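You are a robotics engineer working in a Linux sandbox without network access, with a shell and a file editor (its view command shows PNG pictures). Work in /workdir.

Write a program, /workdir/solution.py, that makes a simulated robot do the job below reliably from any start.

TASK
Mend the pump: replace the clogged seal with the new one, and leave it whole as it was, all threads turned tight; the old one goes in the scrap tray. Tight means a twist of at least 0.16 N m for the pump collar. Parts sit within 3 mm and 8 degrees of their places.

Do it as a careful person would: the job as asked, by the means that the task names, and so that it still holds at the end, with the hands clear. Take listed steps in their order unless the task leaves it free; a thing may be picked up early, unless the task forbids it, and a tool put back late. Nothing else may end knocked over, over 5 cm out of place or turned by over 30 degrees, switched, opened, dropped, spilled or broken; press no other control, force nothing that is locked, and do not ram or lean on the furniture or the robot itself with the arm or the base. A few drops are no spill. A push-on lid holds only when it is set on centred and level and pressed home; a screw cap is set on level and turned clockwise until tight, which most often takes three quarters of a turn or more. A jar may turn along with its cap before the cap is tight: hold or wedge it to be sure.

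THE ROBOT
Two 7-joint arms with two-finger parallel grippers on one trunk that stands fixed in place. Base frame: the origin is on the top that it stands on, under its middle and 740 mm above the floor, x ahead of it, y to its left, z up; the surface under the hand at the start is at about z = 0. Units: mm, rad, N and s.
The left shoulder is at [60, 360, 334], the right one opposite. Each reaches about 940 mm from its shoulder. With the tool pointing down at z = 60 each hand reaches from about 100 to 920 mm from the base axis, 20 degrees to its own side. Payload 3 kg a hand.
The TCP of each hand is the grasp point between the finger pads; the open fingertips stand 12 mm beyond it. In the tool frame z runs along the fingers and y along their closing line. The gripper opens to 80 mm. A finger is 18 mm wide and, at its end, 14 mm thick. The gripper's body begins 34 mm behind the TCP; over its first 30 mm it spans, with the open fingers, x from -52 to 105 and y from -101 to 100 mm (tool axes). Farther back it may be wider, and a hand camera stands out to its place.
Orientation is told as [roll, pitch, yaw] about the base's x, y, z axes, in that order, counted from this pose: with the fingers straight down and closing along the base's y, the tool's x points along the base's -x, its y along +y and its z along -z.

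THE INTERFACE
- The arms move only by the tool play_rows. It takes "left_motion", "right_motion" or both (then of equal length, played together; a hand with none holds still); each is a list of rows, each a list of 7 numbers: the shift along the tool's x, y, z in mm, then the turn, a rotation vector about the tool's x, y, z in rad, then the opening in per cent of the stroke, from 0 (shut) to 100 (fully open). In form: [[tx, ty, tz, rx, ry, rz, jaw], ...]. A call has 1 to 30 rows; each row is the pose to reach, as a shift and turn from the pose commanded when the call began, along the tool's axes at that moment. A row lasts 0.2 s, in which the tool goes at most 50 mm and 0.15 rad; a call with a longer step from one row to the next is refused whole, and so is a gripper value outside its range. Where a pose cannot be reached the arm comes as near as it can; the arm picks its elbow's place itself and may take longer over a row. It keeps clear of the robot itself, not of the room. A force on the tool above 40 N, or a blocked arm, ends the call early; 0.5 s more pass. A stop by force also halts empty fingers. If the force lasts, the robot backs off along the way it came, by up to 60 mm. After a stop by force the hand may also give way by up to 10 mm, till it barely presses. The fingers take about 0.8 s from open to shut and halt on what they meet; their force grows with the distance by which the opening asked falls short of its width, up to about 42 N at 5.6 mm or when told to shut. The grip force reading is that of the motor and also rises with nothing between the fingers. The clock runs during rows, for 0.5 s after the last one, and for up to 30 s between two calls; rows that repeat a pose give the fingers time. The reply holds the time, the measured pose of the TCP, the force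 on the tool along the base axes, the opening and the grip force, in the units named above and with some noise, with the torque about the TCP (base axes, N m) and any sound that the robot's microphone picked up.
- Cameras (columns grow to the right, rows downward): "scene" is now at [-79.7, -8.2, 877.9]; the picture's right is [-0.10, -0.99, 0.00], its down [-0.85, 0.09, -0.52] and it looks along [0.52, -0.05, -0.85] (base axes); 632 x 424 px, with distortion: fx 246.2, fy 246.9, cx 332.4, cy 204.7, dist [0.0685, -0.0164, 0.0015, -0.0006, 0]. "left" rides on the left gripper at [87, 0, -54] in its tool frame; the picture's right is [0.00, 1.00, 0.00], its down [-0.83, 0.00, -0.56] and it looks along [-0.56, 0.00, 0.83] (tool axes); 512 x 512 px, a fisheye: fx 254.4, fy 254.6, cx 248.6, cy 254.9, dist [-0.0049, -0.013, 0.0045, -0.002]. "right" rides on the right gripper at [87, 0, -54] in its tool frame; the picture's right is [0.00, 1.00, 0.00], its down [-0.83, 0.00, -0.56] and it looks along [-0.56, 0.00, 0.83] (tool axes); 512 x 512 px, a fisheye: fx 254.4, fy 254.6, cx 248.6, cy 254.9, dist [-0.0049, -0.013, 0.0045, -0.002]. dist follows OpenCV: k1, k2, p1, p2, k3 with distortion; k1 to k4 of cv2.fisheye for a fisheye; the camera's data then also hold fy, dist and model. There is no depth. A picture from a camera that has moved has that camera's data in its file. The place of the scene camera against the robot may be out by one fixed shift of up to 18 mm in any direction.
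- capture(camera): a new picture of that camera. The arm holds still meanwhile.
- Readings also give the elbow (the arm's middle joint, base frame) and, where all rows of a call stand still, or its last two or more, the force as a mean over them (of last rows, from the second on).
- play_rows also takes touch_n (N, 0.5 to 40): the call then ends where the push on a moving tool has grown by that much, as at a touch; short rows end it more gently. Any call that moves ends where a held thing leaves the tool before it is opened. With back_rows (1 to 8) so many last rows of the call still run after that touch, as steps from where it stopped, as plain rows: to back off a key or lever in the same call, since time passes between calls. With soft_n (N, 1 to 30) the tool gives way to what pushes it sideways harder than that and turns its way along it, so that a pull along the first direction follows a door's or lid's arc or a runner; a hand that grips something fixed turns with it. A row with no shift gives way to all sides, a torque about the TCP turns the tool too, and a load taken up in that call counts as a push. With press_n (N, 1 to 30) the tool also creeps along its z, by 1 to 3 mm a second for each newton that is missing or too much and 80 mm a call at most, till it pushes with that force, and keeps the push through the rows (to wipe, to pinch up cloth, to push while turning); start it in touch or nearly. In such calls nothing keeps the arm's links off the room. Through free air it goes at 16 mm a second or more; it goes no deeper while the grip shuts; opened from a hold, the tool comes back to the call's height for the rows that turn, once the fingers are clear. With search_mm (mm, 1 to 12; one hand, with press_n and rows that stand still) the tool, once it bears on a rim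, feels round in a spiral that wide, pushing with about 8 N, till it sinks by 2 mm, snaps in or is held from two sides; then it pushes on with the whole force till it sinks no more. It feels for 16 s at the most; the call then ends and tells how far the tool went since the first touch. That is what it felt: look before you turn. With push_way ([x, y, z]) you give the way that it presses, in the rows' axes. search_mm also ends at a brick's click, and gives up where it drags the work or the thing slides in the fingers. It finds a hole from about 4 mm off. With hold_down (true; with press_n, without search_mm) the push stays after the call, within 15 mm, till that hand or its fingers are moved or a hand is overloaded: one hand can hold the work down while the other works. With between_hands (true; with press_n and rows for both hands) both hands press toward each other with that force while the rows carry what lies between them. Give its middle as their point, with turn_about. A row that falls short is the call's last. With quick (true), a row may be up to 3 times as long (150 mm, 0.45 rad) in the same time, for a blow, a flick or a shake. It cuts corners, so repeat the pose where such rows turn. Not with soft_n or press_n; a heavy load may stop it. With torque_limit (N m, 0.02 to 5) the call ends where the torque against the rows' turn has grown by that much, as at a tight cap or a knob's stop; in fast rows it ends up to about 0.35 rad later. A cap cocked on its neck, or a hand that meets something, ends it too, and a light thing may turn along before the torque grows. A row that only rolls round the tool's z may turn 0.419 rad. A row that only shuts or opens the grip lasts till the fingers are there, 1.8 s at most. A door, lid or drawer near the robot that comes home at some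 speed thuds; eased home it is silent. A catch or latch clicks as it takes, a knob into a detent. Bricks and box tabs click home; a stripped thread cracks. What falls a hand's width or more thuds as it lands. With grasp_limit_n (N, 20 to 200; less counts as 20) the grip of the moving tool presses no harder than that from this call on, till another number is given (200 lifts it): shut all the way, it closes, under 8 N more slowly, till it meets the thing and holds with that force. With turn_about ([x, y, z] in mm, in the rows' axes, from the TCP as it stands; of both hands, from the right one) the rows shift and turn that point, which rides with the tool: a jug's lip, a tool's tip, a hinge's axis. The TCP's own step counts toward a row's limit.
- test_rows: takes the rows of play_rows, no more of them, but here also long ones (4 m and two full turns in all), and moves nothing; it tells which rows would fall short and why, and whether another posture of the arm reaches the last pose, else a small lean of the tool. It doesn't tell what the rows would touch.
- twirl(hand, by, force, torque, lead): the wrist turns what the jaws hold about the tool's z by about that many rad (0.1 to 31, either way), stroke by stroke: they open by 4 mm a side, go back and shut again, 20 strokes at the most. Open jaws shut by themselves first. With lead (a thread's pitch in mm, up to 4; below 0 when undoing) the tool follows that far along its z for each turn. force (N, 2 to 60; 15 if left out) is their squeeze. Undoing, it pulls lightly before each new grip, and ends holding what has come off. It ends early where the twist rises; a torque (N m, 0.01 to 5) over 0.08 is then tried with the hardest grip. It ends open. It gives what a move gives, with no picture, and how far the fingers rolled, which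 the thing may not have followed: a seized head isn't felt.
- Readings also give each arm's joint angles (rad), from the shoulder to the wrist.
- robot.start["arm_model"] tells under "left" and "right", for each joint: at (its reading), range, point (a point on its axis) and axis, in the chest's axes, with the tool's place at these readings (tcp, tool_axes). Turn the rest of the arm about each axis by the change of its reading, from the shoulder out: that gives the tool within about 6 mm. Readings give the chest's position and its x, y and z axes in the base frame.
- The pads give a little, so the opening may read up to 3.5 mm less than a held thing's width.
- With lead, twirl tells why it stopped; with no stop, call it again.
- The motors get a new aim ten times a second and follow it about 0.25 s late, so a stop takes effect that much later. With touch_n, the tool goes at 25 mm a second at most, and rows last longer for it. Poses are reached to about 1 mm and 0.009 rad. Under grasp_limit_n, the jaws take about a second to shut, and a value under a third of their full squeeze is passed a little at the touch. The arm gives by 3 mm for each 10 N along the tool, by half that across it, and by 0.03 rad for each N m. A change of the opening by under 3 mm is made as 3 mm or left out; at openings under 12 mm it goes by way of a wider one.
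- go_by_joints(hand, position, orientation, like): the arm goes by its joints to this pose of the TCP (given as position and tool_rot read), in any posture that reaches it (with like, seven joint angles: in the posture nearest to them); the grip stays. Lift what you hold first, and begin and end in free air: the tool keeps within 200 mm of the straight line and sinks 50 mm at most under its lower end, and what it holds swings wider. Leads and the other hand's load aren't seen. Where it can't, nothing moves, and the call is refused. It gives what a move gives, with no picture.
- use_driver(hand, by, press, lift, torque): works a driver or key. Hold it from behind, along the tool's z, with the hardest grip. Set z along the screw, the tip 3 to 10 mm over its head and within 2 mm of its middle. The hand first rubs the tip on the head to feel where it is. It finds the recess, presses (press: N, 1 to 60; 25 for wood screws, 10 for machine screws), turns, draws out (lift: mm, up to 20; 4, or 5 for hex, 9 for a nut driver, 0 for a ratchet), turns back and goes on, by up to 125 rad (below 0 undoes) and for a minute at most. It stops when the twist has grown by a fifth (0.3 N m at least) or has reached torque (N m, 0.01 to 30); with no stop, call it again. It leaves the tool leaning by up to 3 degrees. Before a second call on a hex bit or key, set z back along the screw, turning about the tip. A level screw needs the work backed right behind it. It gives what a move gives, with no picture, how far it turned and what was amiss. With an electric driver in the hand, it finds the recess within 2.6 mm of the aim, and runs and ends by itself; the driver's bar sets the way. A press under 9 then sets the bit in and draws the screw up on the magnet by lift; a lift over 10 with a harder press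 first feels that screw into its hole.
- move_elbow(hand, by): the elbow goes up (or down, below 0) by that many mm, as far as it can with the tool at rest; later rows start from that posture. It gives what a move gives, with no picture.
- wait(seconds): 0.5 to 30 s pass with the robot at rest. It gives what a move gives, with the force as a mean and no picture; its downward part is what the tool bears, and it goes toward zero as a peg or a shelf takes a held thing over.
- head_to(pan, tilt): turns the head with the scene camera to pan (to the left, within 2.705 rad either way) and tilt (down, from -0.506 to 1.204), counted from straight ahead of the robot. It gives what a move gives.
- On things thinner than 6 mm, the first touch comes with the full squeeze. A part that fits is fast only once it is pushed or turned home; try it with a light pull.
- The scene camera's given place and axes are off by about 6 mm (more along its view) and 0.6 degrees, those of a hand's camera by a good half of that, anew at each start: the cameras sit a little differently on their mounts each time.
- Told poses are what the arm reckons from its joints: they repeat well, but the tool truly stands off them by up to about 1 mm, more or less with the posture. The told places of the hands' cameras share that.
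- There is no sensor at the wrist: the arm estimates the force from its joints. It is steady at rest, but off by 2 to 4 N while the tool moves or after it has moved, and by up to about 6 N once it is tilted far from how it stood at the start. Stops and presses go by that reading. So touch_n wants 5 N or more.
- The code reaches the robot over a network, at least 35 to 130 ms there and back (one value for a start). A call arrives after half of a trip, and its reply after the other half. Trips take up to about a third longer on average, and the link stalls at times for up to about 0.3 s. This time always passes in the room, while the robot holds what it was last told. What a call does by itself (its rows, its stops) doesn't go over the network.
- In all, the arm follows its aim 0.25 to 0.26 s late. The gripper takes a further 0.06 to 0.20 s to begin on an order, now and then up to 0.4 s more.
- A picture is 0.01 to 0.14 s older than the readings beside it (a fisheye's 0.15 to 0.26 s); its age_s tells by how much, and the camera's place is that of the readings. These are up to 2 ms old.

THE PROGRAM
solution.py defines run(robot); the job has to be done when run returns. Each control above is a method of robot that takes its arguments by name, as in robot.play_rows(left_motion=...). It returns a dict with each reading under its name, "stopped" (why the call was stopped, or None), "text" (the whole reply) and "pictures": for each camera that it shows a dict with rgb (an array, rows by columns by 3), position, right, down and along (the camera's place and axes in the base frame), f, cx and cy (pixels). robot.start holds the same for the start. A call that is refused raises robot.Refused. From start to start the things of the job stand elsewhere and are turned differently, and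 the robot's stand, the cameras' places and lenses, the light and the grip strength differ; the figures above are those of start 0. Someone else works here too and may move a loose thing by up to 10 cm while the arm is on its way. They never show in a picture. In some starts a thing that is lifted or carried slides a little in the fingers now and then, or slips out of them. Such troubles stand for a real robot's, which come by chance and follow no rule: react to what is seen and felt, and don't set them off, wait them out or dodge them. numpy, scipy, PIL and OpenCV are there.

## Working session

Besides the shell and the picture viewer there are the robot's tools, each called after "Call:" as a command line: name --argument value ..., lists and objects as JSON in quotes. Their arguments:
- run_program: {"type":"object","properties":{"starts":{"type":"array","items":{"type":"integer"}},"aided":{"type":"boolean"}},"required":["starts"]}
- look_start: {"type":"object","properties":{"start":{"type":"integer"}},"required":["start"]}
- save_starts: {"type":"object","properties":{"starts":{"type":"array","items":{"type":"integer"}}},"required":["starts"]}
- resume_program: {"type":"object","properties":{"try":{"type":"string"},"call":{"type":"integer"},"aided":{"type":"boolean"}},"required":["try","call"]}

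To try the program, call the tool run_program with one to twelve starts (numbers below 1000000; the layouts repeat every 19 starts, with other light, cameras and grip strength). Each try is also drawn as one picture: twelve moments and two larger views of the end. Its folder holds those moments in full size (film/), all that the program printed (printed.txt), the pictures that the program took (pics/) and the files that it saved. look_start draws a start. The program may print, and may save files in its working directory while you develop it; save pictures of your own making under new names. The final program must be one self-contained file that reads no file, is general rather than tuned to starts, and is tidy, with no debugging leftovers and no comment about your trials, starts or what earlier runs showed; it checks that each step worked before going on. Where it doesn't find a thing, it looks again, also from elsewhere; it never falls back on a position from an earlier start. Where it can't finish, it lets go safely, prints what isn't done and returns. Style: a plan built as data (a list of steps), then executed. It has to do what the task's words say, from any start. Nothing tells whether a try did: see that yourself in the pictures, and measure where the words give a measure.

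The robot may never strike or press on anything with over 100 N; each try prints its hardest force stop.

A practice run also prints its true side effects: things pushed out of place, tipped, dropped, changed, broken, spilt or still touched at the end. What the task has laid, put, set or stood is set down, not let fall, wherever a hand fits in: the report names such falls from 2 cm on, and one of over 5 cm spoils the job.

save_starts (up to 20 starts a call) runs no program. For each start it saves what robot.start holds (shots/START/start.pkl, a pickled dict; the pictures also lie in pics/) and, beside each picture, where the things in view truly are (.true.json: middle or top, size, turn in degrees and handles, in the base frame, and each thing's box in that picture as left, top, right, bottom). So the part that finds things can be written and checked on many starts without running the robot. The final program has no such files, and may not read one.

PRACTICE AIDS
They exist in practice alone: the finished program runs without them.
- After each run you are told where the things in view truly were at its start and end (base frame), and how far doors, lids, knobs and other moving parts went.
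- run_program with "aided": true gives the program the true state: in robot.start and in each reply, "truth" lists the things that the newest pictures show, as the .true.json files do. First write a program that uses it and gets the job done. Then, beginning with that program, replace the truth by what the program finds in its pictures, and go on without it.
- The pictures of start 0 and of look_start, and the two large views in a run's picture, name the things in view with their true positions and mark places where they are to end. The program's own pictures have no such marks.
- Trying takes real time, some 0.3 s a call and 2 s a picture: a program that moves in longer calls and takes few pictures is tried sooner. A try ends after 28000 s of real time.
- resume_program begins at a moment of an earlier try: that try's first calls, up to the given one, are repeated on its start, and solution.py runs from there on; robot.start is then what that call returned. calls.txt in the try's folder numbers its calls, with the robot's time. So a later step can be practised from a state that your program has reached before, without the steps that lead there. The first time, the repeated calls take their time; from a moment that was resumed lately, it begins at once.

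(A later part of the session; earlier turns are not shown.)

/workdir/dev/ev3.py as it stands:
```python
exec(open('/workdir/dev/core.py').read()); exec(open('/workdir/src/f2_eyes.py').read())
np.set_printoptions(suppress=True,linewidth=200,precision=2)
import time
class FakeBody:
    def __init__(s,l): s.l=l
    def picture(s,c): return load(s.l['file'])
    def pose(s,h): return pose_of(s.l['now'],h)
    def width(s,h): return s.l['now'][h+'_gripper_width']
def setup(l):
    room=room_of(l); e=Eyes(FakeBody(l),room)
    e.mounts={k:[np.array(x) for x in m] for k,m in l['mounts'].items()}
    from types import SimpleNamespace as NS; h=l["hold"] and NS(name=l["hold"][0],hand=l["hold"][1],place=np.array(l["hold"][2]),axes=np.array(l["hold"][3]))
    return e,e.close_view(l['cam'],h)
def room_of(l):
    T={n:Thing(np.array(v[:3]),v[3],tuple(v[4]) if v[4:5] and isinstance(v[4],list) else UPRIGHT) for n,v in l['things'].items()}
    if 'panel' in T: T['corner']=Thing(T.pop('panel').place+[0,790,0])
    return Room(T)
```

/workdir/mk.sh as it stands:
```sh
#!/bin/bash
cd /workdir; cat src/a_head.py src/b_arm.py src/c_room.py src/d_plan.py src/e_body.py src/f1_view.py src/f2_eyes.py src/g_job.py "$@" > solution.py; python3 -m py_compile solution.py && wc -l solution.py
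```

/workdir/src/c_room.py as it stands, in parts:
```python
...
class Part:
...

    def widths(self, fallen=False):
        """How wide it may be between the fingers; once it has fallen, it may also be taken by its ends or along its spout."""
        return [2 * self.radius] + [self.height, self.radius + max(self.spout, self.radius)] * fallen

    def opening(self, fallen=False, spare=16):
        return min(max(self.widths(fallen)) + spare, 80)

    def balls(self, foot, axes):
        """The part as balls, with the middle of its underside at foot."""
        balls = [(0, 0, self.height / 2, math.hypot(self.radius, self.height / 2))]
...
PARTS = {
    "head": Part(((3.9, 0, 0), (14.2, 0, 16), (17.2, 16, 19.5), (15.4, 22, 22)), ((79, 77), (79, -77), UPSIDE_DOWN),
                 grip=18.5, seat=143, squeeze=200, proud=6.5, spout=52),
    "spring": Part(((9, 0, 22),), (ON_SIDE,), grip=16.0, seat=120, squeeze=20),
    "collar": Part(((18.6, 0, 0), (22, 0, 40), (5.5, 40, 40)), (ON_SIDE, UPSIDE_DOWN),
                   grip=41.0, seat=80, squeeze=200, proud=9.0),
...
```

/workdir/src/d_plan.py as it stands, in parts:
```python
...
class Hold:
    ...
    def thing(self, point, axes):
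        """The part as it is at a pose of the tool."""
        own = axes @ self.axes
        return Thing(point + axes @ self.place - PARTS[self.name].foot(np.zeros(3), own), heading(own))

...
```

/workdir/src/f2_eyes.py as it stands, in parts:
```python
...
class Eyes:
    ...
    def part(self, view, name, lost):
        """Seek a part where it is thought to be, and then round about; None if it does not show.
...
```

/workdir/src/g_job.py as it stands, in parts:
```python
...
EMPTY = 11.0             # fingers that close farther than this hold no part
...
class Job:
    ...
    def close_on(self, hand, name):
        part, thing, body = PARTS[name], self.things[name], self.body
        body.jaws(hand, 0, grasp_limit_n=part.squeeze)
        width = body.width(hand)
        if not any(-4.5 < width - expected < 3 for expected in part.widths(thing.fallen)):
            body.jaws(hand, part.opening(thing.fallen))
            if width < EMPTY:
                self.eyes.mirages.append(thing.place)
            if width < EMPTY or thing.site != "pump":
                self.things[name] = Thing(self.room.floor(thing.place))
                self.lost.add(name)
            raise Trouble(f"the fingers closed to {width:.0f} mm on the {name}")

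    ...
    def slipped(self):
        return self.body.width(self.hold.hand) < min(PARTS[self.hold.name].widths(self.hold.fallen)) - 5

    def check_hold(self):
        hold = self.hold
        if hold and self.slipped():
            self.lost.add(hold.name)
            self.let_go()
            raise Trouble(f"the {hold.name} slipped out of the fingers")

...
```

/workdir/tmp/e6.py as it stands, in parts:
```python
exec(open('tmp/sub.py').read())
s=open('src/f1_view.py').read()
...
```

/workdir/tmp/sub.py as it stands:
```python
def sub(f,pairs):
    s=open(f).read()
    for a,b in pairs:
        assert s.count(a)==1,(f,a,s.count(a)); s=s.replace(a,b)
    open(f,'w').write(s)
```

Call:
run_program --starts '[356,357,358,359,360,361,362,363,364,365,366,367]' --aided true

```text
start 356: the program ran to its end; ended at 507 s after 310 calls; force stops 0; side effects: none; picture: runs/037_start356/film.png
truly, at the start (base frame, mm): new seal middle [166.0, -72.0, 8.0], turned -50.0 degrees; pump collar middle [120.0, 100.0, 100.0], turned -90.0 degrees; pump head middle [102.0, 100.0, 154.0], turned -90.0 degrees; scrap tray top [132.0, -172.0, 4.0], turned -21.0 degrees; pump leaflet middle [399.0, 36.0, 133.0], turned -97.0 degrees
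truly, at the end (base frame, mm): new seal middle [120.0, 100.0, 109.0], turned -67.0 degrees; pump collar middle [120.0, 100.0, 100.0], turned -12.0 degrees; pump head middle [102.0, 99.0, 154.0], turned -88.0 degrees; clogged seal middle [134.0, -173.0, 12.0], turned 164.0 degrees; scrap tray top [132.0, -172.0, 4.0], turned -21.0 degrees
 506 The pump is mended.

start 357: the program ran to its end; ended at 516 s after 317 calls; force stops 1, the hardest at 40 N; side effects: none; picture: runs/037_start357/film.png
truly, at the start (base frame, mm): new seal middle [246.0, -9.0, 8.0], turned -35.0 degrees; pump collar middle [170.0, 100.0, 100.0], turned -90.0 degrees; pump head middle [152.0, 100.0, 154.0], turned -90.0 degrees; scrap tray top [200.0, -220.0, 4.0], turned -90.0 degrees; pump leaflet middle [463.0, -10.0, 133.0], turned -77.0 degrees; scrap tray middle [200.0, -220.0, 13.0], turned -90.0 degrees; green paint jug middle [170.0, 100.0, 46.0], turned -90.0 degrees
truly, at the end (base frame, mm): new seal middle [170.0, 100.0, 109.0], turned -26.0 degrees; pump collar middle [170.0, 100.0, 100.0], turned -56.0 degrees; pump head middle [152.0, 99.0, 154.0], turned -89.0 degrees; clogged seal middle [201.0, -225.0, 12.0], turned 164.0 degrees; scrap tray top [200.0, -220.0, 4.0], turned -90.0 degrees
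 516 The pump is mended.

start 358: the program ran to its end; ended at 538 s after 322 calls; force stops 0; side effects: none; picture: runs/037_start358/film.png
truly, at the start (base frame, mm): new seal middle [108.0, -29.0, 8.0], turned 61.0 degrees; pump collar middle [170.0, 150.0, 100.0], turned -90.0 degrees; pump head middle [152.0, 150.0, 154.0], turned -90.0 degrees; scrap tray top [145.0, -147.0, 4.0], turned -19.0 degrees; pump leaflet middle [456.0, 84.0, 133.0], turned -90.0 degrees
truly, at the end (base frame, mm): pump barrel middle [170.0, 150.0, 64.0], turned -90.0 degrees; pump plunger middle [170.0, 150.0, 105.0], turned -91.0 degrees; new seal middle [170.0, 150.0, 109.0], turned 85.0 degrees; pump spring middle [171.0, 150.0, 131.0], turned -50.0 degrees; pump collar middle [170.0, 150.0, 100.0], turned -91.0 degrees; pump head middle [152.0, 150.0, 154.0], turned -91.0 degrees; clogged seal middle [143.0, -148.0, 12.0], turned 85.0 degrees; scrap tray top [145.0, -147.0, 4.0], turned -19.0 degrees
 538 The pump is mended.

start 359: the program ran to its end; ended at 524 s after 329 calls; force stops 0; side effects: none; picture: runs/037_start359/film.png
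truly, at the start (base frame, mm): new seal middle [136.0, -55.0, 8.0], turned 124.0 degrees; pump collar middle [120.0, 100.0, 100.0], turned -90.0 degrees; pump head middle [102.0, 100.0, 154.0], turned -90.0 degrees; scrap tray top [150.0, -220.0, 4.0], turned -90.0 degrees; pump leaflet middle [402.0, 53.0, 133.0], turned -79.0 degrees
truly, at the end (base frame, mm): new seal middle [120.0, 100.0, 109.0], turned 109.0 degrees; pump collar middle [120.0, 100.0, 100.0], turned -10.0 degrees; pump head middle [102.0, 100.0, 154.0], turned -90.0 degrees; clogged seal middle [151.0, -220.0, 12.0], turned 0.0 degrees; scrap tray top [150.0, -220.0, 4.0], turned -90.0 degrees
 331 set the collar on: the collar has been moved
 524 The pump is mended.

start 360: the program ran to its end; ended at 493 s after 305 calls; force stops 0; side effects: none; picture: runs/037_start360/film.png
truly, at the start (base frame, mm): new seal middle [128.0, 0.0, 8.0], turned -46.0 degrees; pump collar middle [170.0, 150.0, 100.0], turned -90.0 degrees; pump head middle [152.0, 150.0, 154.0], turned -90.0 degrees; scrap tray top [200.0, -170.0, 4.0], turned -90.0 degrees; pump leaflet middle [460.0, 69.0, 133.0], turned -94.0 degrees; scrap tray middle [200.0, -170.0, 13.0], turned -90.0 degrees
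truly, at the end (base frame, mm): pump plunger middle [170.0, 150.0, 105.0], turned -92.0 degrees; new seal middle [170.0, 150.0, 109.0], turned -57.0 degrees; pump spring middle [170.0, 151.0, 131.0], turned -77.0 degrees; pump collar middle [170.0, 150.0, 100.0], turned -152.0 degrees; pump head middle [152.0, 150.0, 154.0], turned -89.0 degrees; clogged seal middle [197.0, -170.0, 12.0], turned 124.0 degrees; scrap tray top [200.0, -170.0, 4.0], turned -90.0 degrees
 493 The pump is mended.

start 361: the program ran to its end; ended at 525 s after 321 calls; force stops 0; side effects: none; picture: runs/037_start361/film.png
truly, at the start (base frame, mm): new seal middle [139.0, -52.0, 8.0], turned 20.0 degrees; pump collar middle [120.0, 100.0, 100.0], turned -90.0 degrees; pump head middle [102.0, 100.0, 154.0], turned -90.0 degrees; scrap tray top [150.0, -220.0, 4.0], turned -90.0 degrees; pump leaflet middle [409.0, 199.0, 133.0], turned -87.0 degrees; scrap tray middle [150.0, -220.0, 13.0], turned -90.0 degrees
truly, at the end (base frame, mm): new seal middle [120.0, 100.0, 109.0], turned 13.0 degrees; pump collar middle [120.0, 100.0, 100.0], turned -68.0 degrees; pump head middle [102.0, 100.0, 154.0], turned -91.0 degrees; clogged seal middle [152.0, -218.0, 12.0], turned -58.0 degrees; scrap tray top [150.0, -220.0, 4.0], turned -90.0 degrees; pump leaflet middle [409.0, 199.0, 133.0], turned -87.0 degrees
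 524 The pump is mended.

start 362: the program ran to its end; ended at 555 s after 333 calls; force stops 0; side effects: none; picture: runs/037_start362/film.png
truly, at the start (base frame, mm): new seal middle [207.0, -168.0, 8.0], turned -105.0 degrees; pump collar middle [170.0, 50.0, 100.0], turned -90.0 degrees; pump head middle [152.0, 50.0, 154.0], turned -90.0 degrees; scrap tray top [200.0, -270.0, 4.0], turned -90.0 degrees; pump leaflet middle [367.0, 84.0, 133.0], turned -87.0 degrees
truly, at the end (base frame, mm): pump barrel middle [170.0, 50.0, 64.0], turned -90.0 degrees; pump plunger middle [170.0, 50.0, 105.0], turned -90.0 degrees; new seal middle [170.0, 50.0, 109.0], turned -102.0 degrees; pump spring middle [170.0, 50.0, 131.0], turned 149.0 degrees; pump collar middle [170.0, 50.0, 100.0], turned -131.0 degrees; pump head middle [153.0, 50.0, 154.0], turned -91.0 degrees; clogged seal middle [207.0, -268.0, 12.0], turned -22.0 degrees; scrap tray top [200.0, -270.0, 4.0], turned -90.0 degrees
 555 The pump is mended.

start 363: the program ran to its end; ended at 522 s after 328 calls; force stops 0; side effects: none; picture: runs/037_start363/film.png
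truly, at the start (base frame, mm): new seal middle [245.0, -29.0, 8.0], turned -154.0 degrees; pump collar middle [170.0, 100.0, 100.0], turned -90.0 degrees; pump head middle [152.0, 100.0, 154.0], turned -90.0 degrees; scrap tray top [205.0, -137.0, 4.0], turned 97.0 degrees; pump leaflet middle [434.0, 31.0, 133.0], turned -85.0 degrees; scrap tray middle [205.0, -137.0, 13.0], turned 97.0 degrees
truly, at the end (base frame, mm): new seal middle [170.0, 100.0, 109.0], turned -142.0 degrees; pump collar middle [170.0, 100.0, 100.0], turned 1.0 degrees; pump head middle [153.0, 100.0, 154.0], turned -90.0 degrees; clogged seal middle [203.0, -140.0, 12.0], turned 54.0 degrees; scrap tray top [205.0, -137.0, 4.0], turned 97.0 degrees
 473 press the head on: the head has been moved
 522 The pump is mended.

start 364: the program ran to its end; ended at 615 s after 374 calls; force stops 0; side effects: none; picture: runs/037_start364/film.png
truly, at the start (base frame, mm): new seal middle [162.0, -59.0, 8.0], turned -179.0 degrees; pump collar middle [170.0, 150.0, 100.0], turned -90.0 degrees; pump head middle [152.0, 150.0, 154.0], turned -90.0 degrees; scrap tray top [166.0, -143.0, 4.0], turned -180.0 degrees; pump leaflet middle [359.0, 87.0, 133.0], turned -93.0 degrees
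truly, at the end (base frame, mm): pump plunger middle [170.0, 150.0, 105.0], turned -93.0 degrees; new seal middle [170.0, 150.0, 109.0], turned -76.0 degrees; pump spring middle [170.0, 150.0, 131.0], turned -151.0 degrees; pump collar middle [170.0, 150.0, 100.0], turned -8.0 degrees; pump head middle [152.0, 150.0, 154.0], turned -91.0 degrees; clogged seal middle [168.0, -145.0, 12.0], turned 131.0 degrees; scrap tray top [166.0, -143.0, 4.0], turned -180.0 degrees
 518 put the spring back: the spring has been moved
 615 The pump is mended.

start 365: the program ran to its end; ended at 644 s after 412 calls; force stops 0; side effects: none; picture: runs/037_start365/film.png
truly, at the start (base frame, mm): new seal middle [119.0, 24.0, 8.0], turned 4.0 degrees; pump collar middle [70.0, 150.0, 100.0], turned -90.0 degrees; pump head middle [52.0, 150.0, 154.0], turned -90.0 degrees; scrap tray top [100.0, -170.0, 4.0], turned -90.0 degrees; pump leaflet middle [281.0, 241.0, 133.0], turned -92.0 degrees
truly, at the end (base frame, mm): new seal middle [70.0, 150.0, 109.0], turned -11.0 degrees; pump collar middle [70.0, 150.0, 100.0], turned -47.0 degrees; pump head middle [53.0, 150.0, 154.0], turned -89.0 degrees; clogged seal middle [98.0, -168.0, 12.0], turned 65.0 degrees; scrap tray top [100.0, -170.0, 4.0], turned -90.0 degrees; pump leaflet middle [281.0, 241.0, 133.0], turned -92.0 degrees
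 644 The pump is mended.

start 366: the program ran to its end; ended at 556 s after 338 calls; force stops 0; side effects: none; picture: runs/037_start366/film.png
truly, at the start (base frame, mm): pump plunger middle [170.0, 150.0, 105.0], turned -90.0 degrees; new seal middle [179.0, -12.0, 8.0], turned 19.0 degrees; pump spring middle [170.0, 150.0, 131.0], turned -90.0 degrees; pump collar middle [170.0, 150.0, 100.0], turned -90.0 degrees; pump head middle [152.0, 150.0, 154.0], turned -90.0 degrees; scrap tray top [138.0, -142.0, 4.0], turned -21.0 degrees; pump leaflet middle [447.0, 143.0, 133.0], turned -107.0 degrees
truly, at the end (base frame, mm): pump plunger middle [170.0, 149.0, 105.0], turned -90.0 degrees; new seal middle [170.0, 150.0, 109.0], turned 35.0 degrees; pump spring middle [170.0, 150.0, 131.0], turned -85.0 degrees; pump collar middle [170.0, 150.0, 100.0], turned 78.0 degrees; pump head middle [152.0, 149.0, 154.0], turned -90.0 degrees; clogged seal middle [141.0, -141.0, 12.0], turned 133.0 degrees; scrap tray top [138.0, -142.0, 4.0], turned -21.0 degrees
 456 put the spring back: the spring slipped out of the fingers
 556 The pump is mended.

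start 367: the program ran to its end; ended at 696 s after 444 calls; force stops 0; side effects: none; picture: runs/037_start367/film.png
truly, at the start (base frame, mm): new seal middle [140.0, -11.0, 8.0], turned 129.0 degrees; pump collar middle [120.0, 200.0, 100.0], turned -90.0 degrees; pump head middle [102.0, 200.0, 154.0], turned -90.0 degrees; scrap tray top [150.0, -120.0, 4.0], turned -90.0 degrees; pump leaflet middle [324.0, 182.0, 133.0], turned -94.0 degrees
truly, at the end (base frame, mm): new seal middle [120.0, 200.0, 109.0], turned 135.0 degrees; pump collar middle [120.0, 200.0, 100.0], turned 12.0 degrees; pump head middle [102.0, 199.0, 155.0], turned -89.0 degrees; clogged seal middle [147.0, -122.0, 12.0], turned 130.0 degrees; scrap tray top [150.0, -120.0, 4.0], turned -90.0 degrees
 696 The pump is mended.
```

```bash
cd /workdir; grep -B3 -A4 "40 N" runs/037_start357/log.txt | cut -c1-220 | head -30; tail -22 runs/037_start367/log.txt | cut -c1-200; grep -h "REFUSED\|pressed False\|out of reach" runs/037*/log.txt | cut -c1-200; grep -A25 "slipped" runs/037_start366/log.txt | cut -c1-200
```

```text
  69    width 32.6
  77    lower left to 81.9: +7.4 [-1.2, 2.5, 2.1]
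  89    | play_rows heard: pop
  89    | play_rows stopped in row 3 (left hand): the force on the tool passed its limit at 40 N (the readings are from after the stop); the commanded pose is now the measured one
  89    tug ('right', 'left', 22) True [171.1 100.3 184.5]
  93 pull the head off: done
 100    glance leaflet 0.29 new seal 0.00 tray 0.41
 100   station right [239.9 270.1  19.1] [-76.   0.   0.]
 610   station right [120.4 199.3 136.3] [-50.  -0.  -0.]
 620    see #37 right jug True [120.3 200.1   0. ] shift [-0.   0.8  0. ] err [0.3 0.1 0. ] yaw -139.3 [0.53] held err [-0.3  0.8 -0.2]
 625    lower right to 136.3: -0.0 [1.0, 0.1, 1.4]
 629    see #38 right spring True [119.9 200.2   0. ] shift [-0.3  0.1  0. ] err [-0.1  0.2  0. ] yaw -139.3 [0.54] 
 629 put the spring back: done
 633    glance leaflet 0.19 tray 0.81
 634   station right [ 314.9 -210.    18.5] [31. 15.  0.]
 645    see #40 right head True [ 314.3 -210.5    0. ] shift [-0.7 -0.5  0. ] err [0.1 0.1 0. ] yaw -1.6 yaw -140.6 [0.37, 0.37, 0.23, 0.18] 
 652    lower right to 18.5: +0.3 [3.2, 0.6, 0.2]
 653    width 32.5
 657    glance leaflet 0.63 tray 0.90
 657   station right [120.3 200.1 160.9] [-9. 15.  0.]
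 668    see #42 right jug True [120.3 200.2   0. ] shift [0.4 0.  0. ] err [0.3 0.2 0. ]  [0.6] held err [-0.3  0.5  0.3] yaw -1.7
 672    lower right to 167.4: +0.0 [1.0, -0.4, 6.4]
 679    | play_rows heard: snap
 680    pressed True [120.4 201.6 143.9]
 684    see #43 right head True [121.1 200.2   0. ] shift [0.8 0.  0. ] err [1.1 0.2 0. ] yaw 181.0 [0.36] 
 684 press the head on: done
 684 check the spout: done
 686    glance leaflet 0.08 tray 0.92
 696 take the hands clear: done
 696 The pump is mended.
 260    REFUSED go_by_joints right [182.   8. 168.] it found no way there; nothing moved
 456 put the spring back: the spring slipped out of the fingers
 466    changes [ 381.8 -185.3    0. ] [251.1 277.    0. ] true [ 376. -182.    0.] 0
 467    glance leaflet 0.64 tray 0.97
 467   station right [ 374.8 -179.9  120. ] [-60.   0.   0.]
 473    see #38 right spring True [ 376.9 -183.1    0. ] shift [ 2.1 -3.2  0. ] err [ 0.9 -1.1  0. ]  [0.73] 
 475    glance leaflet 0.69 tray 0.97
 477   station right [ 376.9 -183.1   16. ] [-60.   0.   0.]
 479    see #40 right spring True [ 376.2 -181.5    0. ] shift [-0.7  1.7  0. ] err [0.2 0.5 0. ]  [0.73] 
 484    lower right to 16.0: +0.1 [0.2, 1.9, 2.1]
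 486    width 17.1
 489    glance leaflet 0.68 tray 0.97
 489   station right [170.  149.  136.1] [-10.   0.   0.]
 499    see #42 right jug True [169.8 150.    0. ] shift [0.1 0.9 0. ] err [-0.2 -0.   0. ] yaw -110.1 [0.6] held err [-1.  -0.2  0.1]
 504    lower right to 136.1: +0.1 [0.2, 1.7, 2.8]
 507    see #43 right spring True [169.8 150.    0. ] shift [0. 0. 0.] err [-0.2 -0.   0. ] yaw -110.1 [0.65] 
 507 put the spring back: done
 509    glance leaflet 0.25 tray 0.96
 510   station right [270.2 300.3  18.5] [-80.   0.   0.]
 515    see #45 right head True [270.1 300.4   0. ] shift [-0.   0.1  0. ] err [0.4 0.9 0. ] yaw -0.9 yaw -109.9 [0.59] 
 520    lower right to 18.5: +0.3 [1.1, 1.8, 1.2]
 521    width 32.7
 524    glance leaflet 0.17 tray 0.75
 524   station right [170.2 150.2 161.8] [-151.   -0.    0.]
 532    see #47 right jug True [170.1 149.8   0. ] shift [ 0.3 -0.2  0. ] err [ 0.1 -0.2  0. ]  [0.71] held err [0.1 0.  0. ] yaw -0.8
 535    lower right to 168.3: -0.3 [0.0, 1.0, 7.6]
 544    | play_rows heard: snap
```

View /workdir/runs/037_start367/film.png

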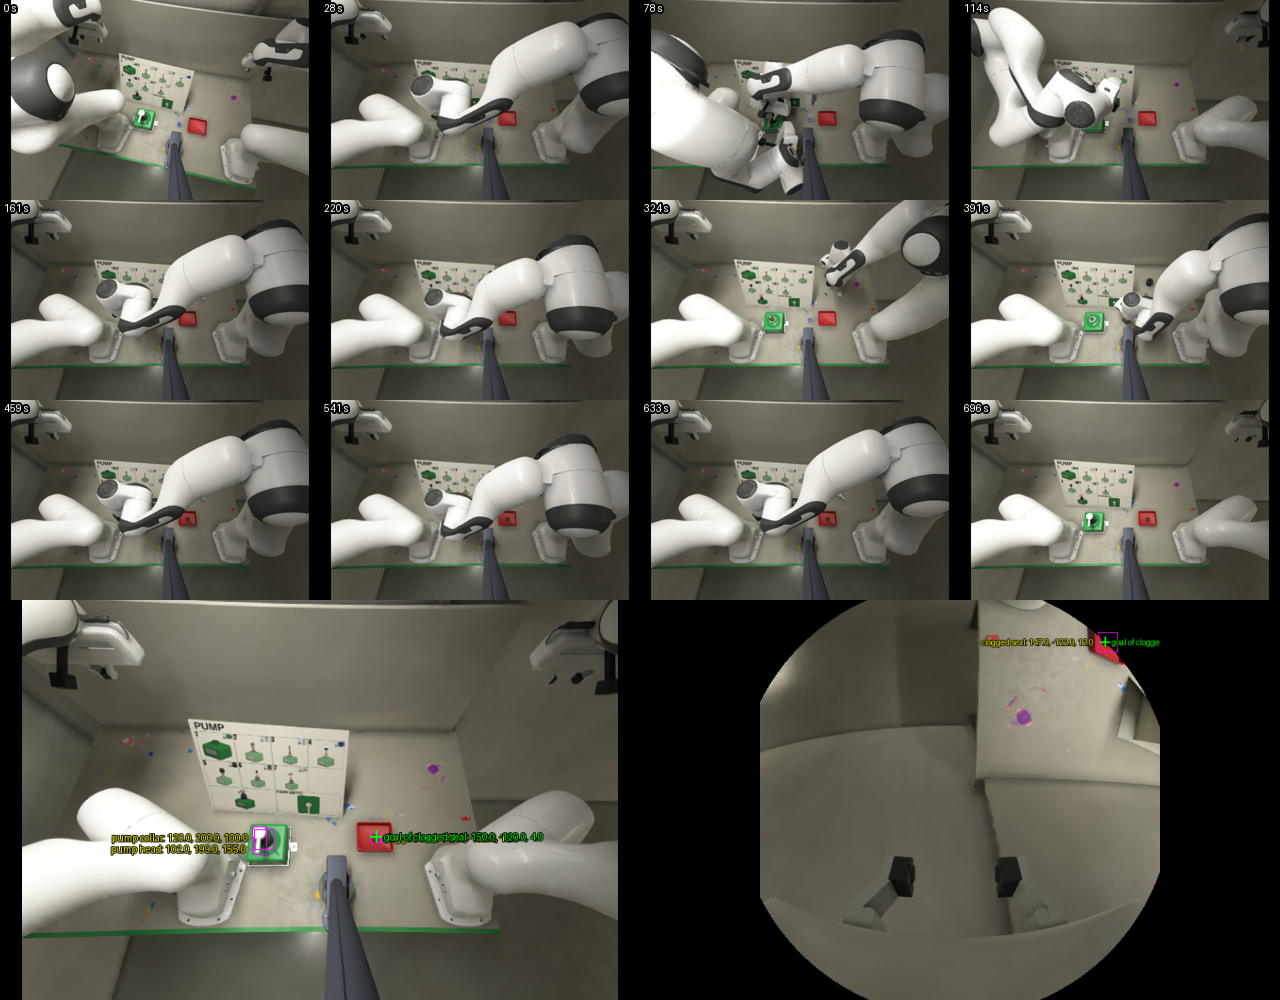

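```bash
cd /workdir; export OMP_NUM_THREADS=1; (timeout 500 python3 tmp/j1.py 1 60 > tmp/j1a.txt 2>&1 & timeout 500 python3 tmp/j1.py 2 60 > tmp/j1b.txt 2>&1; wait); cat tmp/j1a.txt tmp/j1b.txt | wc -l; cat tmp/j1a.txt tmp/j1b.txt | grep "NONE\|NOEND\|Error\|File" | cut -c1-170; cat tmp/j1a.txt tmp/j1b.txt | grep -v "NONE\|NOEND" | awk -F'[' '{print NF-2}' | sort | uniq -c
```

```text
71
300 collar   (180, 90) [82.  9.] jug 36: NONE 1s
315 spring   (90, 0) [ 92. 253.] jug 71: NONE 0s
218 new seal (180, 90) [26. 77.] jug 29: NONE 1s
216 head     (79, 77) [205. 101.] jug 21: NONE 0s
218 head     (79, 77) [80. -2.] jug 31: NONE 0s
     24 1
     33 2
      6 3
      2 4
      1 5
```

```bash
cd /workdir; for d in runs/02[5-9]* runs/03[0-7]*; do if [ -f $d/log.txt ]; then grep -H "left the tool\|slipped" $d/log.txt | grep -v "|" | cut -c6-120; fi; done; ls -d runs/02[5-9]* runs/03[0-7]* | wc -l
```

```text
026_start116/log.txt: 145 set the spring aside: the spring slipped out of the fingers
026_start116/log.txt: 450 put the spring back: the right arm was stopped on its way: stopped (right hand): the held
026_start200/log.txt: 157 set the spring aside: the spring slipped out of the fingers
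026_start208/log.txt: 142 set the spring aside: the spring slipped out of the fingers
027_start220/log.txt: 444 put the spring back: the spring slipped out of the fingers
028_start227/log.txt: 134 set the spring aside: the spring slipped out of the fingers
028_start233/log.txt: 557 put the spring back: the spring slipped out of the fingers
029_start301/log.txt: 130 topple: the right arm was stopped on its way: stopped (right hand): the held thing left t
030_start309/log.txt: 312 put the spring back: the left arm was stopped on its way: stopped (left hand): the held t
032_start116/log.txt: 502 press the head on: the right arm was stopped on its way: stopped (right hand): the held t
032_start218/log.txt: 535 put the spring back: the spring slipped out of the fingers
032_start313/log.txt: 349 fit the new seal: the new seal slipped out of the fingers
034_start340/log.txt: 974 put the spring back: the spring slipped out of the fingers
035_start352/log.txt: 383 fit the new seal: the new seal slipped out of the fingers
037_start366/log.txt: 456 put the spring back: the spring slipped out of the fingers
107
```

```bash
cd /workdir; export OMP_NUM_THREADS=1; python3 - <<'E'
exec(open('tmp/sub.py').read())
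sub('src/c_room.py',[
('''    def widths(self, fallen=False):
        """How wide it may be between the fingers; once it has fallen, it may also be taken by its ends or along its spout."""
        return [2 * self.radius] + [self.height, self.radius + max(self.spout, self.radius)] * fallen

    def opening(self, fallen=False, spare=16):
        return min(max(self.widths(fallen)) + spare, 80)
''','''    def opening(self, fallen=False, spare=16):
        """How far the fingers open for it; one that has fallen may lie between them any way round."""
        span = max(math.hypot(2 * self.radius, self.height), self.radius + self.spout) if fallen else 2 * self.radius
        return min(span + spare, 80)
'''),
])
sub('src/g_job.py',[
('''        if not any(-4.5 < width - expected < 3 for expected in part.widths(thing.fallen)):
''','''        if not (width > EMPTY if thing.fallen else -4.5 < width - 2 * part.radius < 3):
'''),
('''        return self.body.width(self.hold.hand) < min(PARTS[self.hold.name].widths(self.hold.fallen)) - 5
''','''        hold = self.hold
        return self.body.width(hold.hand) < (EMPTY if hold.fallen else 2 * PARTS[hold.name].radius - 5)
'''),
])
E
grep -n "widths" src/*.py; ./mk.sh src/z_dev.py
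```

```text
1999 solution.py
```

Call:
run_program --starts '[116,368,369,370,371,372,373,374,375,376,377,378]' --aided true

```text
start 116: the program ran to its end; ended at 551 s after 339 calls; force stops 0; side effects: none; picture: runs/038_start116/film.png
truly, at the start (base frame, mm): new seal middle [245.0, -29.0, 8.0], turned -154.0 degrees; pump collar middle [170.0, 100.0, 100.0], turned -90.0 degrees; pump head middle [152.0, 100.0, 154.0], turned -90.0 degrees; scrap tray top [205.0, -137.0, 4.0], turned 97.0 degrees; pump leaflet middle [434.0, 31.0, 133.0], turned -85.0 degrees
truly, at the end (base frame, mm): new seal middle [170.0, 100.0, 109.0], turned -150.0 degrees; pump collar middle [170.0, 100.0, 100.0], turned -11.0 degrees; pump head middle [152.0, 100.0, 155.0], turned -91.0 degrees; clogged seal middle [205.0, -138.0, 12.0], turned -107.0 degrees; scrap tray top [205.0, -137.0, 4.0], turned 97.0 degrees
 144 set the spring aside: the right arm was stopped on its way: stopped (right hand): the held thing left the tool; the commanded pose is now the measured one
 162 set the spring aside: the spring slipped out of the fingers
 551 The pump is mended.

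start 368: the program ran to its end; ended at 606 s after 370 calls; force stops 0; side effects: none; picture: runs/038_start368/film.png
truly, at the start (base frame, mm): new seal middle [179.0, -22.0, 8.0], turned 64.0 degrees; pump collar middle [120.0, 100.0, 100.0], turned -90.0 degrees; pump head middle [102.0, 100.0, 154.0], turned -90.0 degrees; scrap tray top [85.0, -124.0, 4.0], turned 78.0 degrees; pump leaflet middle [332.0, 55.0, 133.0], turned -93.0 degrees; green paint jug middle [120.0, 100.0, 46.0], turned -90.0 degrees
truly, at the end (base frame, mm): pump barrel middle [120.0, 100.0, 64.0], turned -91.0 degrees; pump plunger middle [120.0, 100.0, 105.0], turned -91.0 degrees; new seal middle [120.0, 100.0, 109.0], turned 167.0 degrees; pump collar middle [120.0, 100.0, 100.0], turned -36.0 degrees; pump head middle [102.0, 99.0, 155.0], turned -90.0 degrees; clogged seal middle [82.0, -126.0, 12.0], turned -83.0 degrees; scrap tray top [85.0, -124.0, 4.0], turned 78.0 degrees
 606 The pump is mended.

start 369: the program ran to its end; ended at 501 s after 311 calls; force stops 0; side effects: none; picture: runs/038_start369/film.png
truly, at the start (base frame, mm): new seal middle [236.0, -75.0, 8.0], turned 51.0 degrees; pump collar middle [170.0, 50.0, 100.0], turned -90.0 degrees; pump head middle [152.0, 50.0, 154.0], turned -90.0 degrees; scrap tray top [200.0, -270.0, 4.0], turned -90.0 degrees; pump leaflet middle [480.0, -49.0, 133.0], turned -89.0 degrees; scrap tray middle [200.0, -270.0, 13.0], turned -90.0 degrees
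truly, at the end (base frame, mm): pump barrel middle [170.0, 50.0, 64.0], turned -90.0 degrees; pump plunger middle [169.0, 50.0, 105.0], turned -90.0 degrees; new seal middle [170.0, 50.0, 109.0], turned 22.0 degrees; pump spring middle [170.0, 50.0, 131.0], turned -120.0 degrees; pump collar middle [170.0, 50.0, 100.0], turned -10.0 degrees; pump head middle [152.0, 49.0, 154.0], turned -90.0 degrees; clogged seal middle [206.0, -273.0, 12.0], turned -20.0 degrees; scrap tray top [200.0, -270.0, 4.0], turned -90.0 degrees
 501 The pump is mended.

start 370: the program ran to its end; ended at 965 s after 655 calls; force stops 0; side effects: none; picture: runs/038_start370/film.png
truly, at the start (base frame, mm): new seal middle [5.0, 99.0, 8.0], turned -95.0 degrees; pump collar middle [120.0, 100.0, 100.0], turned -90.0 degrees; pump head middle [102.0, 100.0, 154.0], turned -90.0 degrees; scrap tray top [197.0, -54.0, 4.0], turned -76.0 degrees; pump leaflet middle [388.0, 141.0, 133.0], turned -84.0 degrees; scrap tray middle [197.0, -54.0, 13.0], turned -76.0 degrees
truly, at the end (base frame, mm): pump plunger middle [120.0, 99.0, 105.0], turned -91.0 degrees; pump spring middle [380.0, -78.0, 9.0], turned -82.0 degrees; pump collar middle [120.0, 100.0, 100.0], turned -72.0 degrees; pump head middle [355.0, -211.0, 11.0], turned -20.0 degrees; clogged seal middle [198.0, -56.0, 12.0], turned -127.0 degrees; scrap tray top [197.0, -54.0, 4.0], turned -76.0 degrees
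 165 set the spring aside: the right arm was stopped on its way: stopped (right hand): the held thing left the tool; the commanded pose is now the measured one
 612 put the spring back: no hand gets at the spring
 630 put the spring back: no hand gets at the spring
 745 put the spring back: no hand gets at the spring
 759 put the spring back: no hand gets at the spring
 839 put the spring back: no hand gets at the spring
 953 put the spring back: no hand gets at the spring
 965 Not done: put the spring back; press the head on; check the spout; take the hands clear

start 371: the program ran to its end; ended at 537 s after 314 calls; force stops 0; side effects: none; picture: runs/038_start371/film.png
truly, at the start (base frame, mm): pump plunger middle [170.0, -50.0, 105.0], turned -90.0 degrees; new seal middle [69.0, -179.0, 8.0], turned -144.0 degrees; pump spring middle [170.0, -50.0, 131.0], turned -90.0 degrees; pump collar middle [170.0, -50.0, 100.0], turned -90.0 degrees; pump head middle [152.0, -50.0, 154.0], turned -90.0 degrees; scrap tray top [233.0, -218.0, 4.0], turned 75.0 degrees; pump leaflet middle [451.0, -108.0, 133.0], turned -104.0 degrees; green paint jug middle [170.0, -50.0, 46.0], turned -90.0 degrees; scrap tray middle [233.0, -218.0, 13.0], turned 75.0 degrees
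truly, at the end (base frame, mm): pump spring middle [169.0, -50.0, 131.0], turned -96.0 degrees; pump collar middle [170.0, -50.0, 100.0], turned -161.0 degrees; pump head middle [152.0, -50.0, 155.0], turned -91.0 degrees; clogged seal middle [236.0, -217.0, 12.0], turned -70.0 degrees; scrap tray top [233.0, -218.0, 4.0], turned 75.0 degrees
 537 The pump is mended.

start 372: the program ran to its end; ended at 486 s after 303 calls; force stops 0; side effects: none; picture: runs/038_start372/film.png
truly, at the start (base frame, mm): new seal middle [211.0, 0.0, 8.0], turned 14.0 degrees; pump collar middle [120.0, 100.0, 100.0], turned -90.0 degrees; pump head middle [102.0, 100.0, 154.0], turned -90.0 degrees; scrap tray top [181.0, -115.0, 4.0], turned -170.0 degrees; pump leaflet middle [434.0, 90.0, 133.0], turned -89.0 degrees; scrap tray middle [181.0, -115.0, 13.0], turned -170.0 degrees
truly, at the end (base frame, mm): new seal middle [120.0, 100.0, 109.0], turned 23.0 degrees; pump collar middle [120.0, 100.0, 100.0], turned -64.0 degrees; pump head middle [102.0, 100.0, 154.0], turned -90.0 degrees; clogged seal middle [179.0, -115.0, 12.0], turned -114.0 degrees; scrap tray top [181.0, -115.0, 4.0], turned -170.0 degrees
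 486 The pump is mended.

start 373: the program ran to its end; ended at 605 s after 363 calls; force stops 0; side effects: none; picture: runs/038_start373/film.png
truly, at the start (base frame, mm): new seal middle [63.0, -135.0, 8.0], turned 4.0 degrees; pump collar middle [170.0, 50.0, 100.0], turned -90.0 degrees; pump head middle [152.0, 50.0, 154.0], turned -90.0 degrees; scrap tray top [233.0, -177.0, 4.0], turned -98.0 degrees; pump leaflet middle [384.0, 153.0, 133.0], turned -101.0 degrees; scrap tray middle [233.0, -177.0, 13.0], turned -98.0 degrees; green paint jug middle [170.0, 50.0, 46.0], turned -90.0 degrees
truly, at the end (base frame, mm): new seal middle [170.0, 50.0, 109.0], turned -17.0 degrees; pump collar middle [170.0, 50.0, 100.0], turned -114.0 degrees; pump head middle [152.0, 50.0, 154.0], turned -91.0 degrees; clogged seal middle [233.0, -178.0, 12.0], turned -97.0 degrees; scrap tray top [233.0, -177.0, 4.0], turned -98.0 degrees
 148 set the spring aside: the spring slipped out of the fingers
 322 fit the new seal: the new seal has been moved
 338 fit the new seal: the new seal has been moved
 605 The pump is mended.

start 374: the program ran to its end; ended at 557 s after 328 calls; force stops 0; side effects: none; picture: runs/038_start374/film.png
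truly, at the start (base frame, mm): new seal middle [277.0, -65.0, 8.0], turned -136.0 degrees; pump spring middle [170.0, 150.0, 131.0], turned -90.0 degrees; pump collar middle [170.0, 150.0, 100.0], turned -90.0 degrees; pump head middle [152.0, 150.0, 154.0], turned -90.0 degrees; scrap tray top [163.0, -146.0, 4.0], turned -22.0 degrees; pump leaflet middle [388.0, 237.0, 133.0], turned -92.0 degrees; scrap tray middle [163.0, -146.0, 13.0], turned -22.0 degrees
truly, at the end (base frame, mm): pump plunger middle [170.0, 150.0, 105.0], turned -90.0 degrees; new seal middle [170.0, 150.0, 109.0], turned -116.0 degrees; pump spring middle [169.0, 150.0, 131.0], turned -29.0 degrees; pump collar middle [170.0, 150.0, 100.0], turned -21.0 degrees; pump head middle [152.0, 150.0, 154.0], turned -91.0 degrees; clogged seal middle [162.0, -148.0, 12.0], turned 70.0 degrees; scrap tray top [163.0, -146.0, 4.0], turned -22.0 degrees; pump leaflet middle [388.0, 237.0, 133.0], turned -92.0 degrees
 557 The pump is mended.

start 375: the program ran to its end; ended at 498 s after 314 calls; force stops 0; side effects: none; picture: runs/038_start375/film.png
truly, at the start (base frame, mm): new seal middle [166.0, -72.0, 8.0], turned -50.0 degrees; pump collar middle [120.0, 100.0, 100.0], turned -90.0 degrees; pump head middle [102.0, 100.0, 154.0], turned -90.0 degrees; scrap tray top [132.0, -172.0, 4.0], turned -21.0 degrees; pump leaflet middle [399.0, 36.0, 133.0], turned -97.0 degrees
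truly, at the end (base frame, mm): new seal middle [120.0, 100.0, 109.0], turned -46.0 degrees; pump collar middle [120.0, 100.0, 100.0], turned -10.0 degrees; pump head middle [102.0, 100.0, 155.0], turned -90.0 degrees; clogged seal middle [135.0, -170.0, 12.0], turned 148.0 degrees; scrap tray top [132.0, -172.0, 4.0], turned -21.0 degrees
 297 set the collar on: the collar has been moved
 498 The pump is mended.

start 376: the program ran to its end; ended at 621 s after 387 calls; force stops 0; side effects: none; picture: runs/038_start376/film.png
truly, at the start (base frame, mm): new seal middle [246.0, -9.0, 8.0], turned -35.0 degrees; pump collar middle [170.0, 100.0, 100.0], turned -90.0 degrees; pump head middle [152.0, 100.0, 154.0], turned -90.0 degrees; scrap tray top [200.0, -220.0, 4.0], turned -90.0 degrees; pump leaflet middle [463.0, -10.0, 133.0], turned -77.0 degrees; scrap tray middle [200.0, -220.0, 13.0], turned -90.0 degrees; green paint jug middle [170.0, 100.0, 46.0], turned -90.0 degrees
truly, at the end (base frame, mm): new seal middle [170.0, 100.0, 109.0], turned -38.0 degrees; pump spring middle [170.0, 100.0, 131.0], turned -2.0 degrees; pump collar middle [170.0, 100.0, 100.0], turned -120.0 degrees; pump head middle [153.0, 99.0, 154.0], turned -90.0 degrees; clogged seal middle [200.0, -220.0, 12.0], turned 179.0 degrees; scrap tray top [200.0, -220.0, 4.0], turned -90.0 degrees
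 585 check the spout: the spout did not point as before
 621 The pump is mended.

start 377: the program ran to its end; ended at 526 s after 311 calls; force stops 0; side effects: none; picture: runs/038_start377/film.png
truly, at the start (base frame, mm): new seal middle [108.0, -29.0, 8.0], turned 61.0 degrees; pump collar middle [170.0, 150.0, 100.0], turned -90.0 degrees; pump head middle [152.0, 150.0, 154.0], turned -90.0 degrees; scrap tray top [145.0, -147.0, 4.0], turned -19.0 degrees; pump leaflet middle [456.0, 84.0, 133.0], turned -90.0 degrees; green paint jug middle [170.0, 150.0, 46.0], turned -90.0 degrees
truly, at the end (base frame, mm): pump plunger middle [170.0, 150.0, 105.0], turned -90.0 degrees; pump spring middle [171.0, 150.0, 131.0], turned -69.0 degrees; pump collar middle [170.0, 150.0, 100.0], turned 83.0 degrees; pump head middle [152.0, 150.0, 154.0], turned -91.0 degrees; clogged seal middle [146.0, -144.0, 12.0], turned 163.0 degrees; scrap tray top [145.0, -147.0, 4.0], turned -19.0 degrees
 526 The pump is mended.

start 378: the program ran to its end; ended at 554 s after 336 calls; force stops 0; side effects: none; picture: runs/038_start378/film.png
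truly, at the start (base frame, mm): new seal middle [136.0, -55.0, 8.0], turned 124.0 degrees; pump collar middle [120.0, 100.0, 100.0], turned -90.0 degrees; pump head middle [102.0, 100.0, 154.0], turned -90.0 degrees; scrap tray top [150.0, -220.0, 4.0], turned -90.0 degrees; pump leaflet middle [402.0, 53.0, 133.0], turned -79.0 degrees
truly, at the end (base frame, mm): new seal middle [120.0, 100.0, 109.0], turned 109.0 degrees; pump collar middle [120.0, 100.0, 100.0], turned -22.0 degrees; pump head middle [102.0, 100.0, 154.0], turned -91.0 degrees; clogged seal middle [148.0, -224.0, 12.0], turned -3.0 degrees; scrap tray top [150.0, -220.0, 4.0], turned -90.0 degrees
 554 The pump is mended.
```

```bash
cd /workdir; cut -c1-220 runs/038_start370/log.txt | grep -v "glance.*[0-9]$" | awk '($1>=140 && $1<=215) || ($1>=600 && $1<=780)' | grep -v spin; echo; cut -c1-220 runs/038_start116/log.txt | grep -v "glance.*[0-9]$" | awk '($1>=125 && $1<=190)'
```

```text
 142   station right [119.6  99.8 136. ] [-88.   0.   0.]
 149    see #11 right spring True [119.5  99.1   0. ] shift [-0.1 -0.6  0. ] err [-0.5 -0.9  0. ] yaw -110.6 [0.45] 
 154    lower right to 136.0: +0.2 [1.2, 0.7, 0.7]
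 156    width 17.5
 159   station right [ 449.6 -270.1   16.1] [-175.   -0.   -0.]
 165    | go_by_joints heard: thud
 165    | go_by_joints stopped (right hand): the held thing left the tool; the commanded pose is now the measured one
 165 set the spring aside: the right arm was stopped on its way: stopped (right hand): the held thing left the tool; the commanded pose is now the measured one
 170    changes [375.5 -82.2   0. ] [ 340.1 -217.8    0. ] [ 375.9 -164.4    0. ] true [380. -78.  -2.] 90
 171   station right [ 445.1 -234.7  120. ] [180.   0.   0.]
 177    see #15 right spring False [ 445.1 -234.7    0. ] shift [0. 0. 0.] err [  65.1 -156.7    2. ] TILT 90  [0.0, 0.0, 0.0, 0.0] 
 177   station right [305.5 -82.2 120. ] [180.   0.   0.]
 184    see #16 right spring False [375.5 -82.2   0. ] shift [0. 0. 0.] err [-4.5 -4.2  2. ] TILT 90  [0.0, 0.0, 0.0, 0.0] 
 184   station right [ 340.1 -217.8  120. ] [30. 15.  0.]
 197    see #17 right spring True [378.  -80.1   0. ] shift [ 37.9 137.7   0. ] err [-2.  -2.1  2. ] TILT 90 LIE (90, 0) yaw 25  [0.0, 0.46, 0.45, 0.45] 
 197   station right [308.  -80.1 120. ] [165.   0.   0.]
 210    see #18 right spring False [378.  -80.1   0. ] shift [0. 0. 0.] err [-2.  -2.1  2. ] TILT 90 LIE (90, 0) yaw 25  [0.0, 0.0, 0.0, 0.0] 
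 210   station right [ 375.9 -164.4  120. ] [-120.    0.    0.]
 605    | play_rows stopped in row 7 (right hand): the torque grew by the amount asked; the commanded pose is now the measured one
 610    | play_rows stopped in row 3 (right hand): the torque grew by the amount asked; the commanded pose is now the measured one
 612 turn the collar tight: done
 612 put the spring back: no hand gets at the spring
 623    changes [375.5 -82.1   0. ] [ 339.3 -216.5    0. ] [186.5 -58.6   4. ] true None None
 624   station right [ 380.4 -152.9  120. ] [-135.    0.    0.]
 630    see #54 right spring True [379.3 -81.3   0. ] shift [-1.1  1.6  0. ] err [-0.7 -3.3  2. ] TILT 90 LIE (90, 0) yaw 5  [0.54] 
 630 put the spring back: no hand gets at the spring
 636    changes [375.4 -82.    0. ] [ 339.  -216.9    0. ] [185.8 -59.    4. ] true [380. -78.  -2.] 90
 637   station right [309.3 -81.3 120. ] [-135.    0.    0.]
 644    see #57 right spring False [379.3 -81.3   0. ] shift [0. 0. 0.] err [-0.7 -3.3  2. ] TILT 90 LIE (90, 0) yaw 5  [0.0, 0.0, 0.0, 0.0] 
 644   station right [305.4 -82.  120. ] [-165.    0.    0.]
 648    see #58 right spring False [375.4 -82.    0. ] shift [0. 0. 0.] err [-4.6 -4.   2. ] TILT 90  [0.0, 0.0, 0.0, 0.0] 
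 653   station left [ 339.  -216.9  120. ] [135.   0.   0.]
 663    see #59 left spring True [380.  -79.5   0. ] shift [ 40.9 137.4   0. ] err [-0.  -1.5  2. ] TILT 90 LIE (90, 0) yaw 0  [0.0, 0.59, 0.59, 0.0] 
 671   station right [310.  -79.5 120. ] [-150.    0.    0.]
 678    see #60 right spring False [380.  -79.5   0. ] shift [0. 0. 0.] err [-0.  -1.5  2. ] TILT 90 LIE (90, 0) yaw 0  [0.0, 0.0, 0.0, 0.0] 
 684   station left [185.8 -59.  124. ] [45.  0.  0.]
 691    see #61 left spring False [185.8 -59.    4. ] shift [0. 0. 0.] err [-194.2   19.     6. ] TILT 90  [0.0, 0.0, 0.0, 0.0] 
 699    changes [375.1 -82.2   0. ] [ 339.1 -216.8    0. ] [185.8 -58.9   4. ] true [380. -78.  -2.] 90
 700   station right [309.3 -81.3 120. ] [-165.    0.    0.]
 707    see #64 right spring False [379.3 -81.3   0. ] shift [0. 0. 0.] err [-0.7 -3.3  2. ] TILT 90 LIE (90, 0) yaw 5  [0.0, 0.0, 0.0, 0.0] 
 707   station right [305.1 -82.2 120. ] [-165.    0.    0.]
 710    see #65 right spring False [375.1 -82.2   0. ] shift [0. 0. 0.] err [-4.9 -4.2  2. ] TILT 90  [0.0, 0.0, 0.0, 0.0] 
 716   station left [ 339.1 -216.8  120. ] [105.   0.   0.]
 726    see #66 left spring True [381.  -78.4   0. ] shift [ 41.9 138.5   0. ] err [ 1.  -0.4  2. ] TILT 90 LIE (90, 0) yaw 10  [0.0, 0.64, 0.64, 0.63] 
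 738   station right [ 381.  -148.4  120. ] [-75.  15.   0.]
 745    see #67 right spring True [381.3 -82.8   0. ] shift [ 0.3 -4.4  0. ] err [ 1.3 -4.8  2. ] TILT 90 LIE (90, 0) yaw 10  [0.56] 
 745 put the spring back: no hand gets at the spring
 753    changes [375.3 -82.2   0. ] [ 339.  -215.8    0. ] [185.7 -58.3   4. ] true [380. -78.  -2.] 90
 754   station right [ 381.3 -152.8  120. ] [-120.    0.    0.]
 759    see #70 right spring True [378.2 -82.7   0. ] shift [-3.1  0.1  0. ] err [-1.8 -4.7  2. ] TILT 90 LIE (90, 0) yaw 5  [0.53] 
 759 put the spring back: no hand gets at the spring
 765    changes [375.  -81.9   0. ] [ 338.9 -216.1    0. ] [185.7 -58.4   4. ] true [380. -78.  -2.] 90
 766   station right [308.2 -82.7 120. ] [180.   0.   0.]
 772    see #73 right spring False [378.2 -82.7   0. ] shift [0. 0. 0.] err [-1.8 -4.7  2. ] TILT 90 LIE (90, 0) yaw 5  [0.0, 0.0, 0.0, 0.0] 
 772   station right [305.  -81.9 120. ] [-165.    0.    0.]
 775    see #74 right spring False [375.  -81.9   0. ] shift [0. 0. 0.] err [-5.  -3.9  2. ] TILT 90  [0.0, 0.0, 0.0, 0.0] 

 125   station right [169.9 100.  136. ] [81.  0.  0.]
 133    see #11 right spring True [169.6 100.6   0. ] shift [-0.3  0.6  0. ] err [-0.4  0.6  0. ] yaw -13.6 [0.53] 
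 138    lower right to 136.0: -0.2 [-0.4, -1.3, 2.2]
 140    width 17.4
 143   station right [240.2 270.1  15.8] [10.  0. -0.]
 144    | go_by_joints stopped (right hand): the held thing left the tool; the commanded pose is now the measured one
 144 set the spring aside: the right arm was stopped on its way: stopped (right hand): the held thing left the tool; the commanded pose is now the measured one
 150   station right [169.6 100.6 136. ] [81.  0.  0.]
 152    see #14 right spring True [169.7 100.3   0. ] shift [ 0.1 -0.3  0. ] err [-0.3  0.3  0. ] yaw -13.6 [0.52] 
 157    lower right to 136.0: -0.7 [0.3, -1.1, 2.1]
 159    width 17.0
 161    | play_rows stopped in row 7 (right hand): the held thing left the tool; the commanded pose is now the measured one
 162 set the spring aside: the spring slipped out of the fingers
 168   station right [169.7 100.3 136. ] [81.  0.  0.]
 170    see #16 right spring True [169.5 100.4   0. ] shift [-0.3  0.2  0. ] err [-0.5  0.4  0. ] yaw -13.6 [0.55] 
 175    lower right to 136.0: +0.0 [-0.8, -2.2, 0.6]
 177    width 17.0
 180   station right [210.  270.1  15.9] [-50.   0.  -0.]
 190    lower right to 15.9: -0.9 [-0.5, -1.1, 1.3]
```

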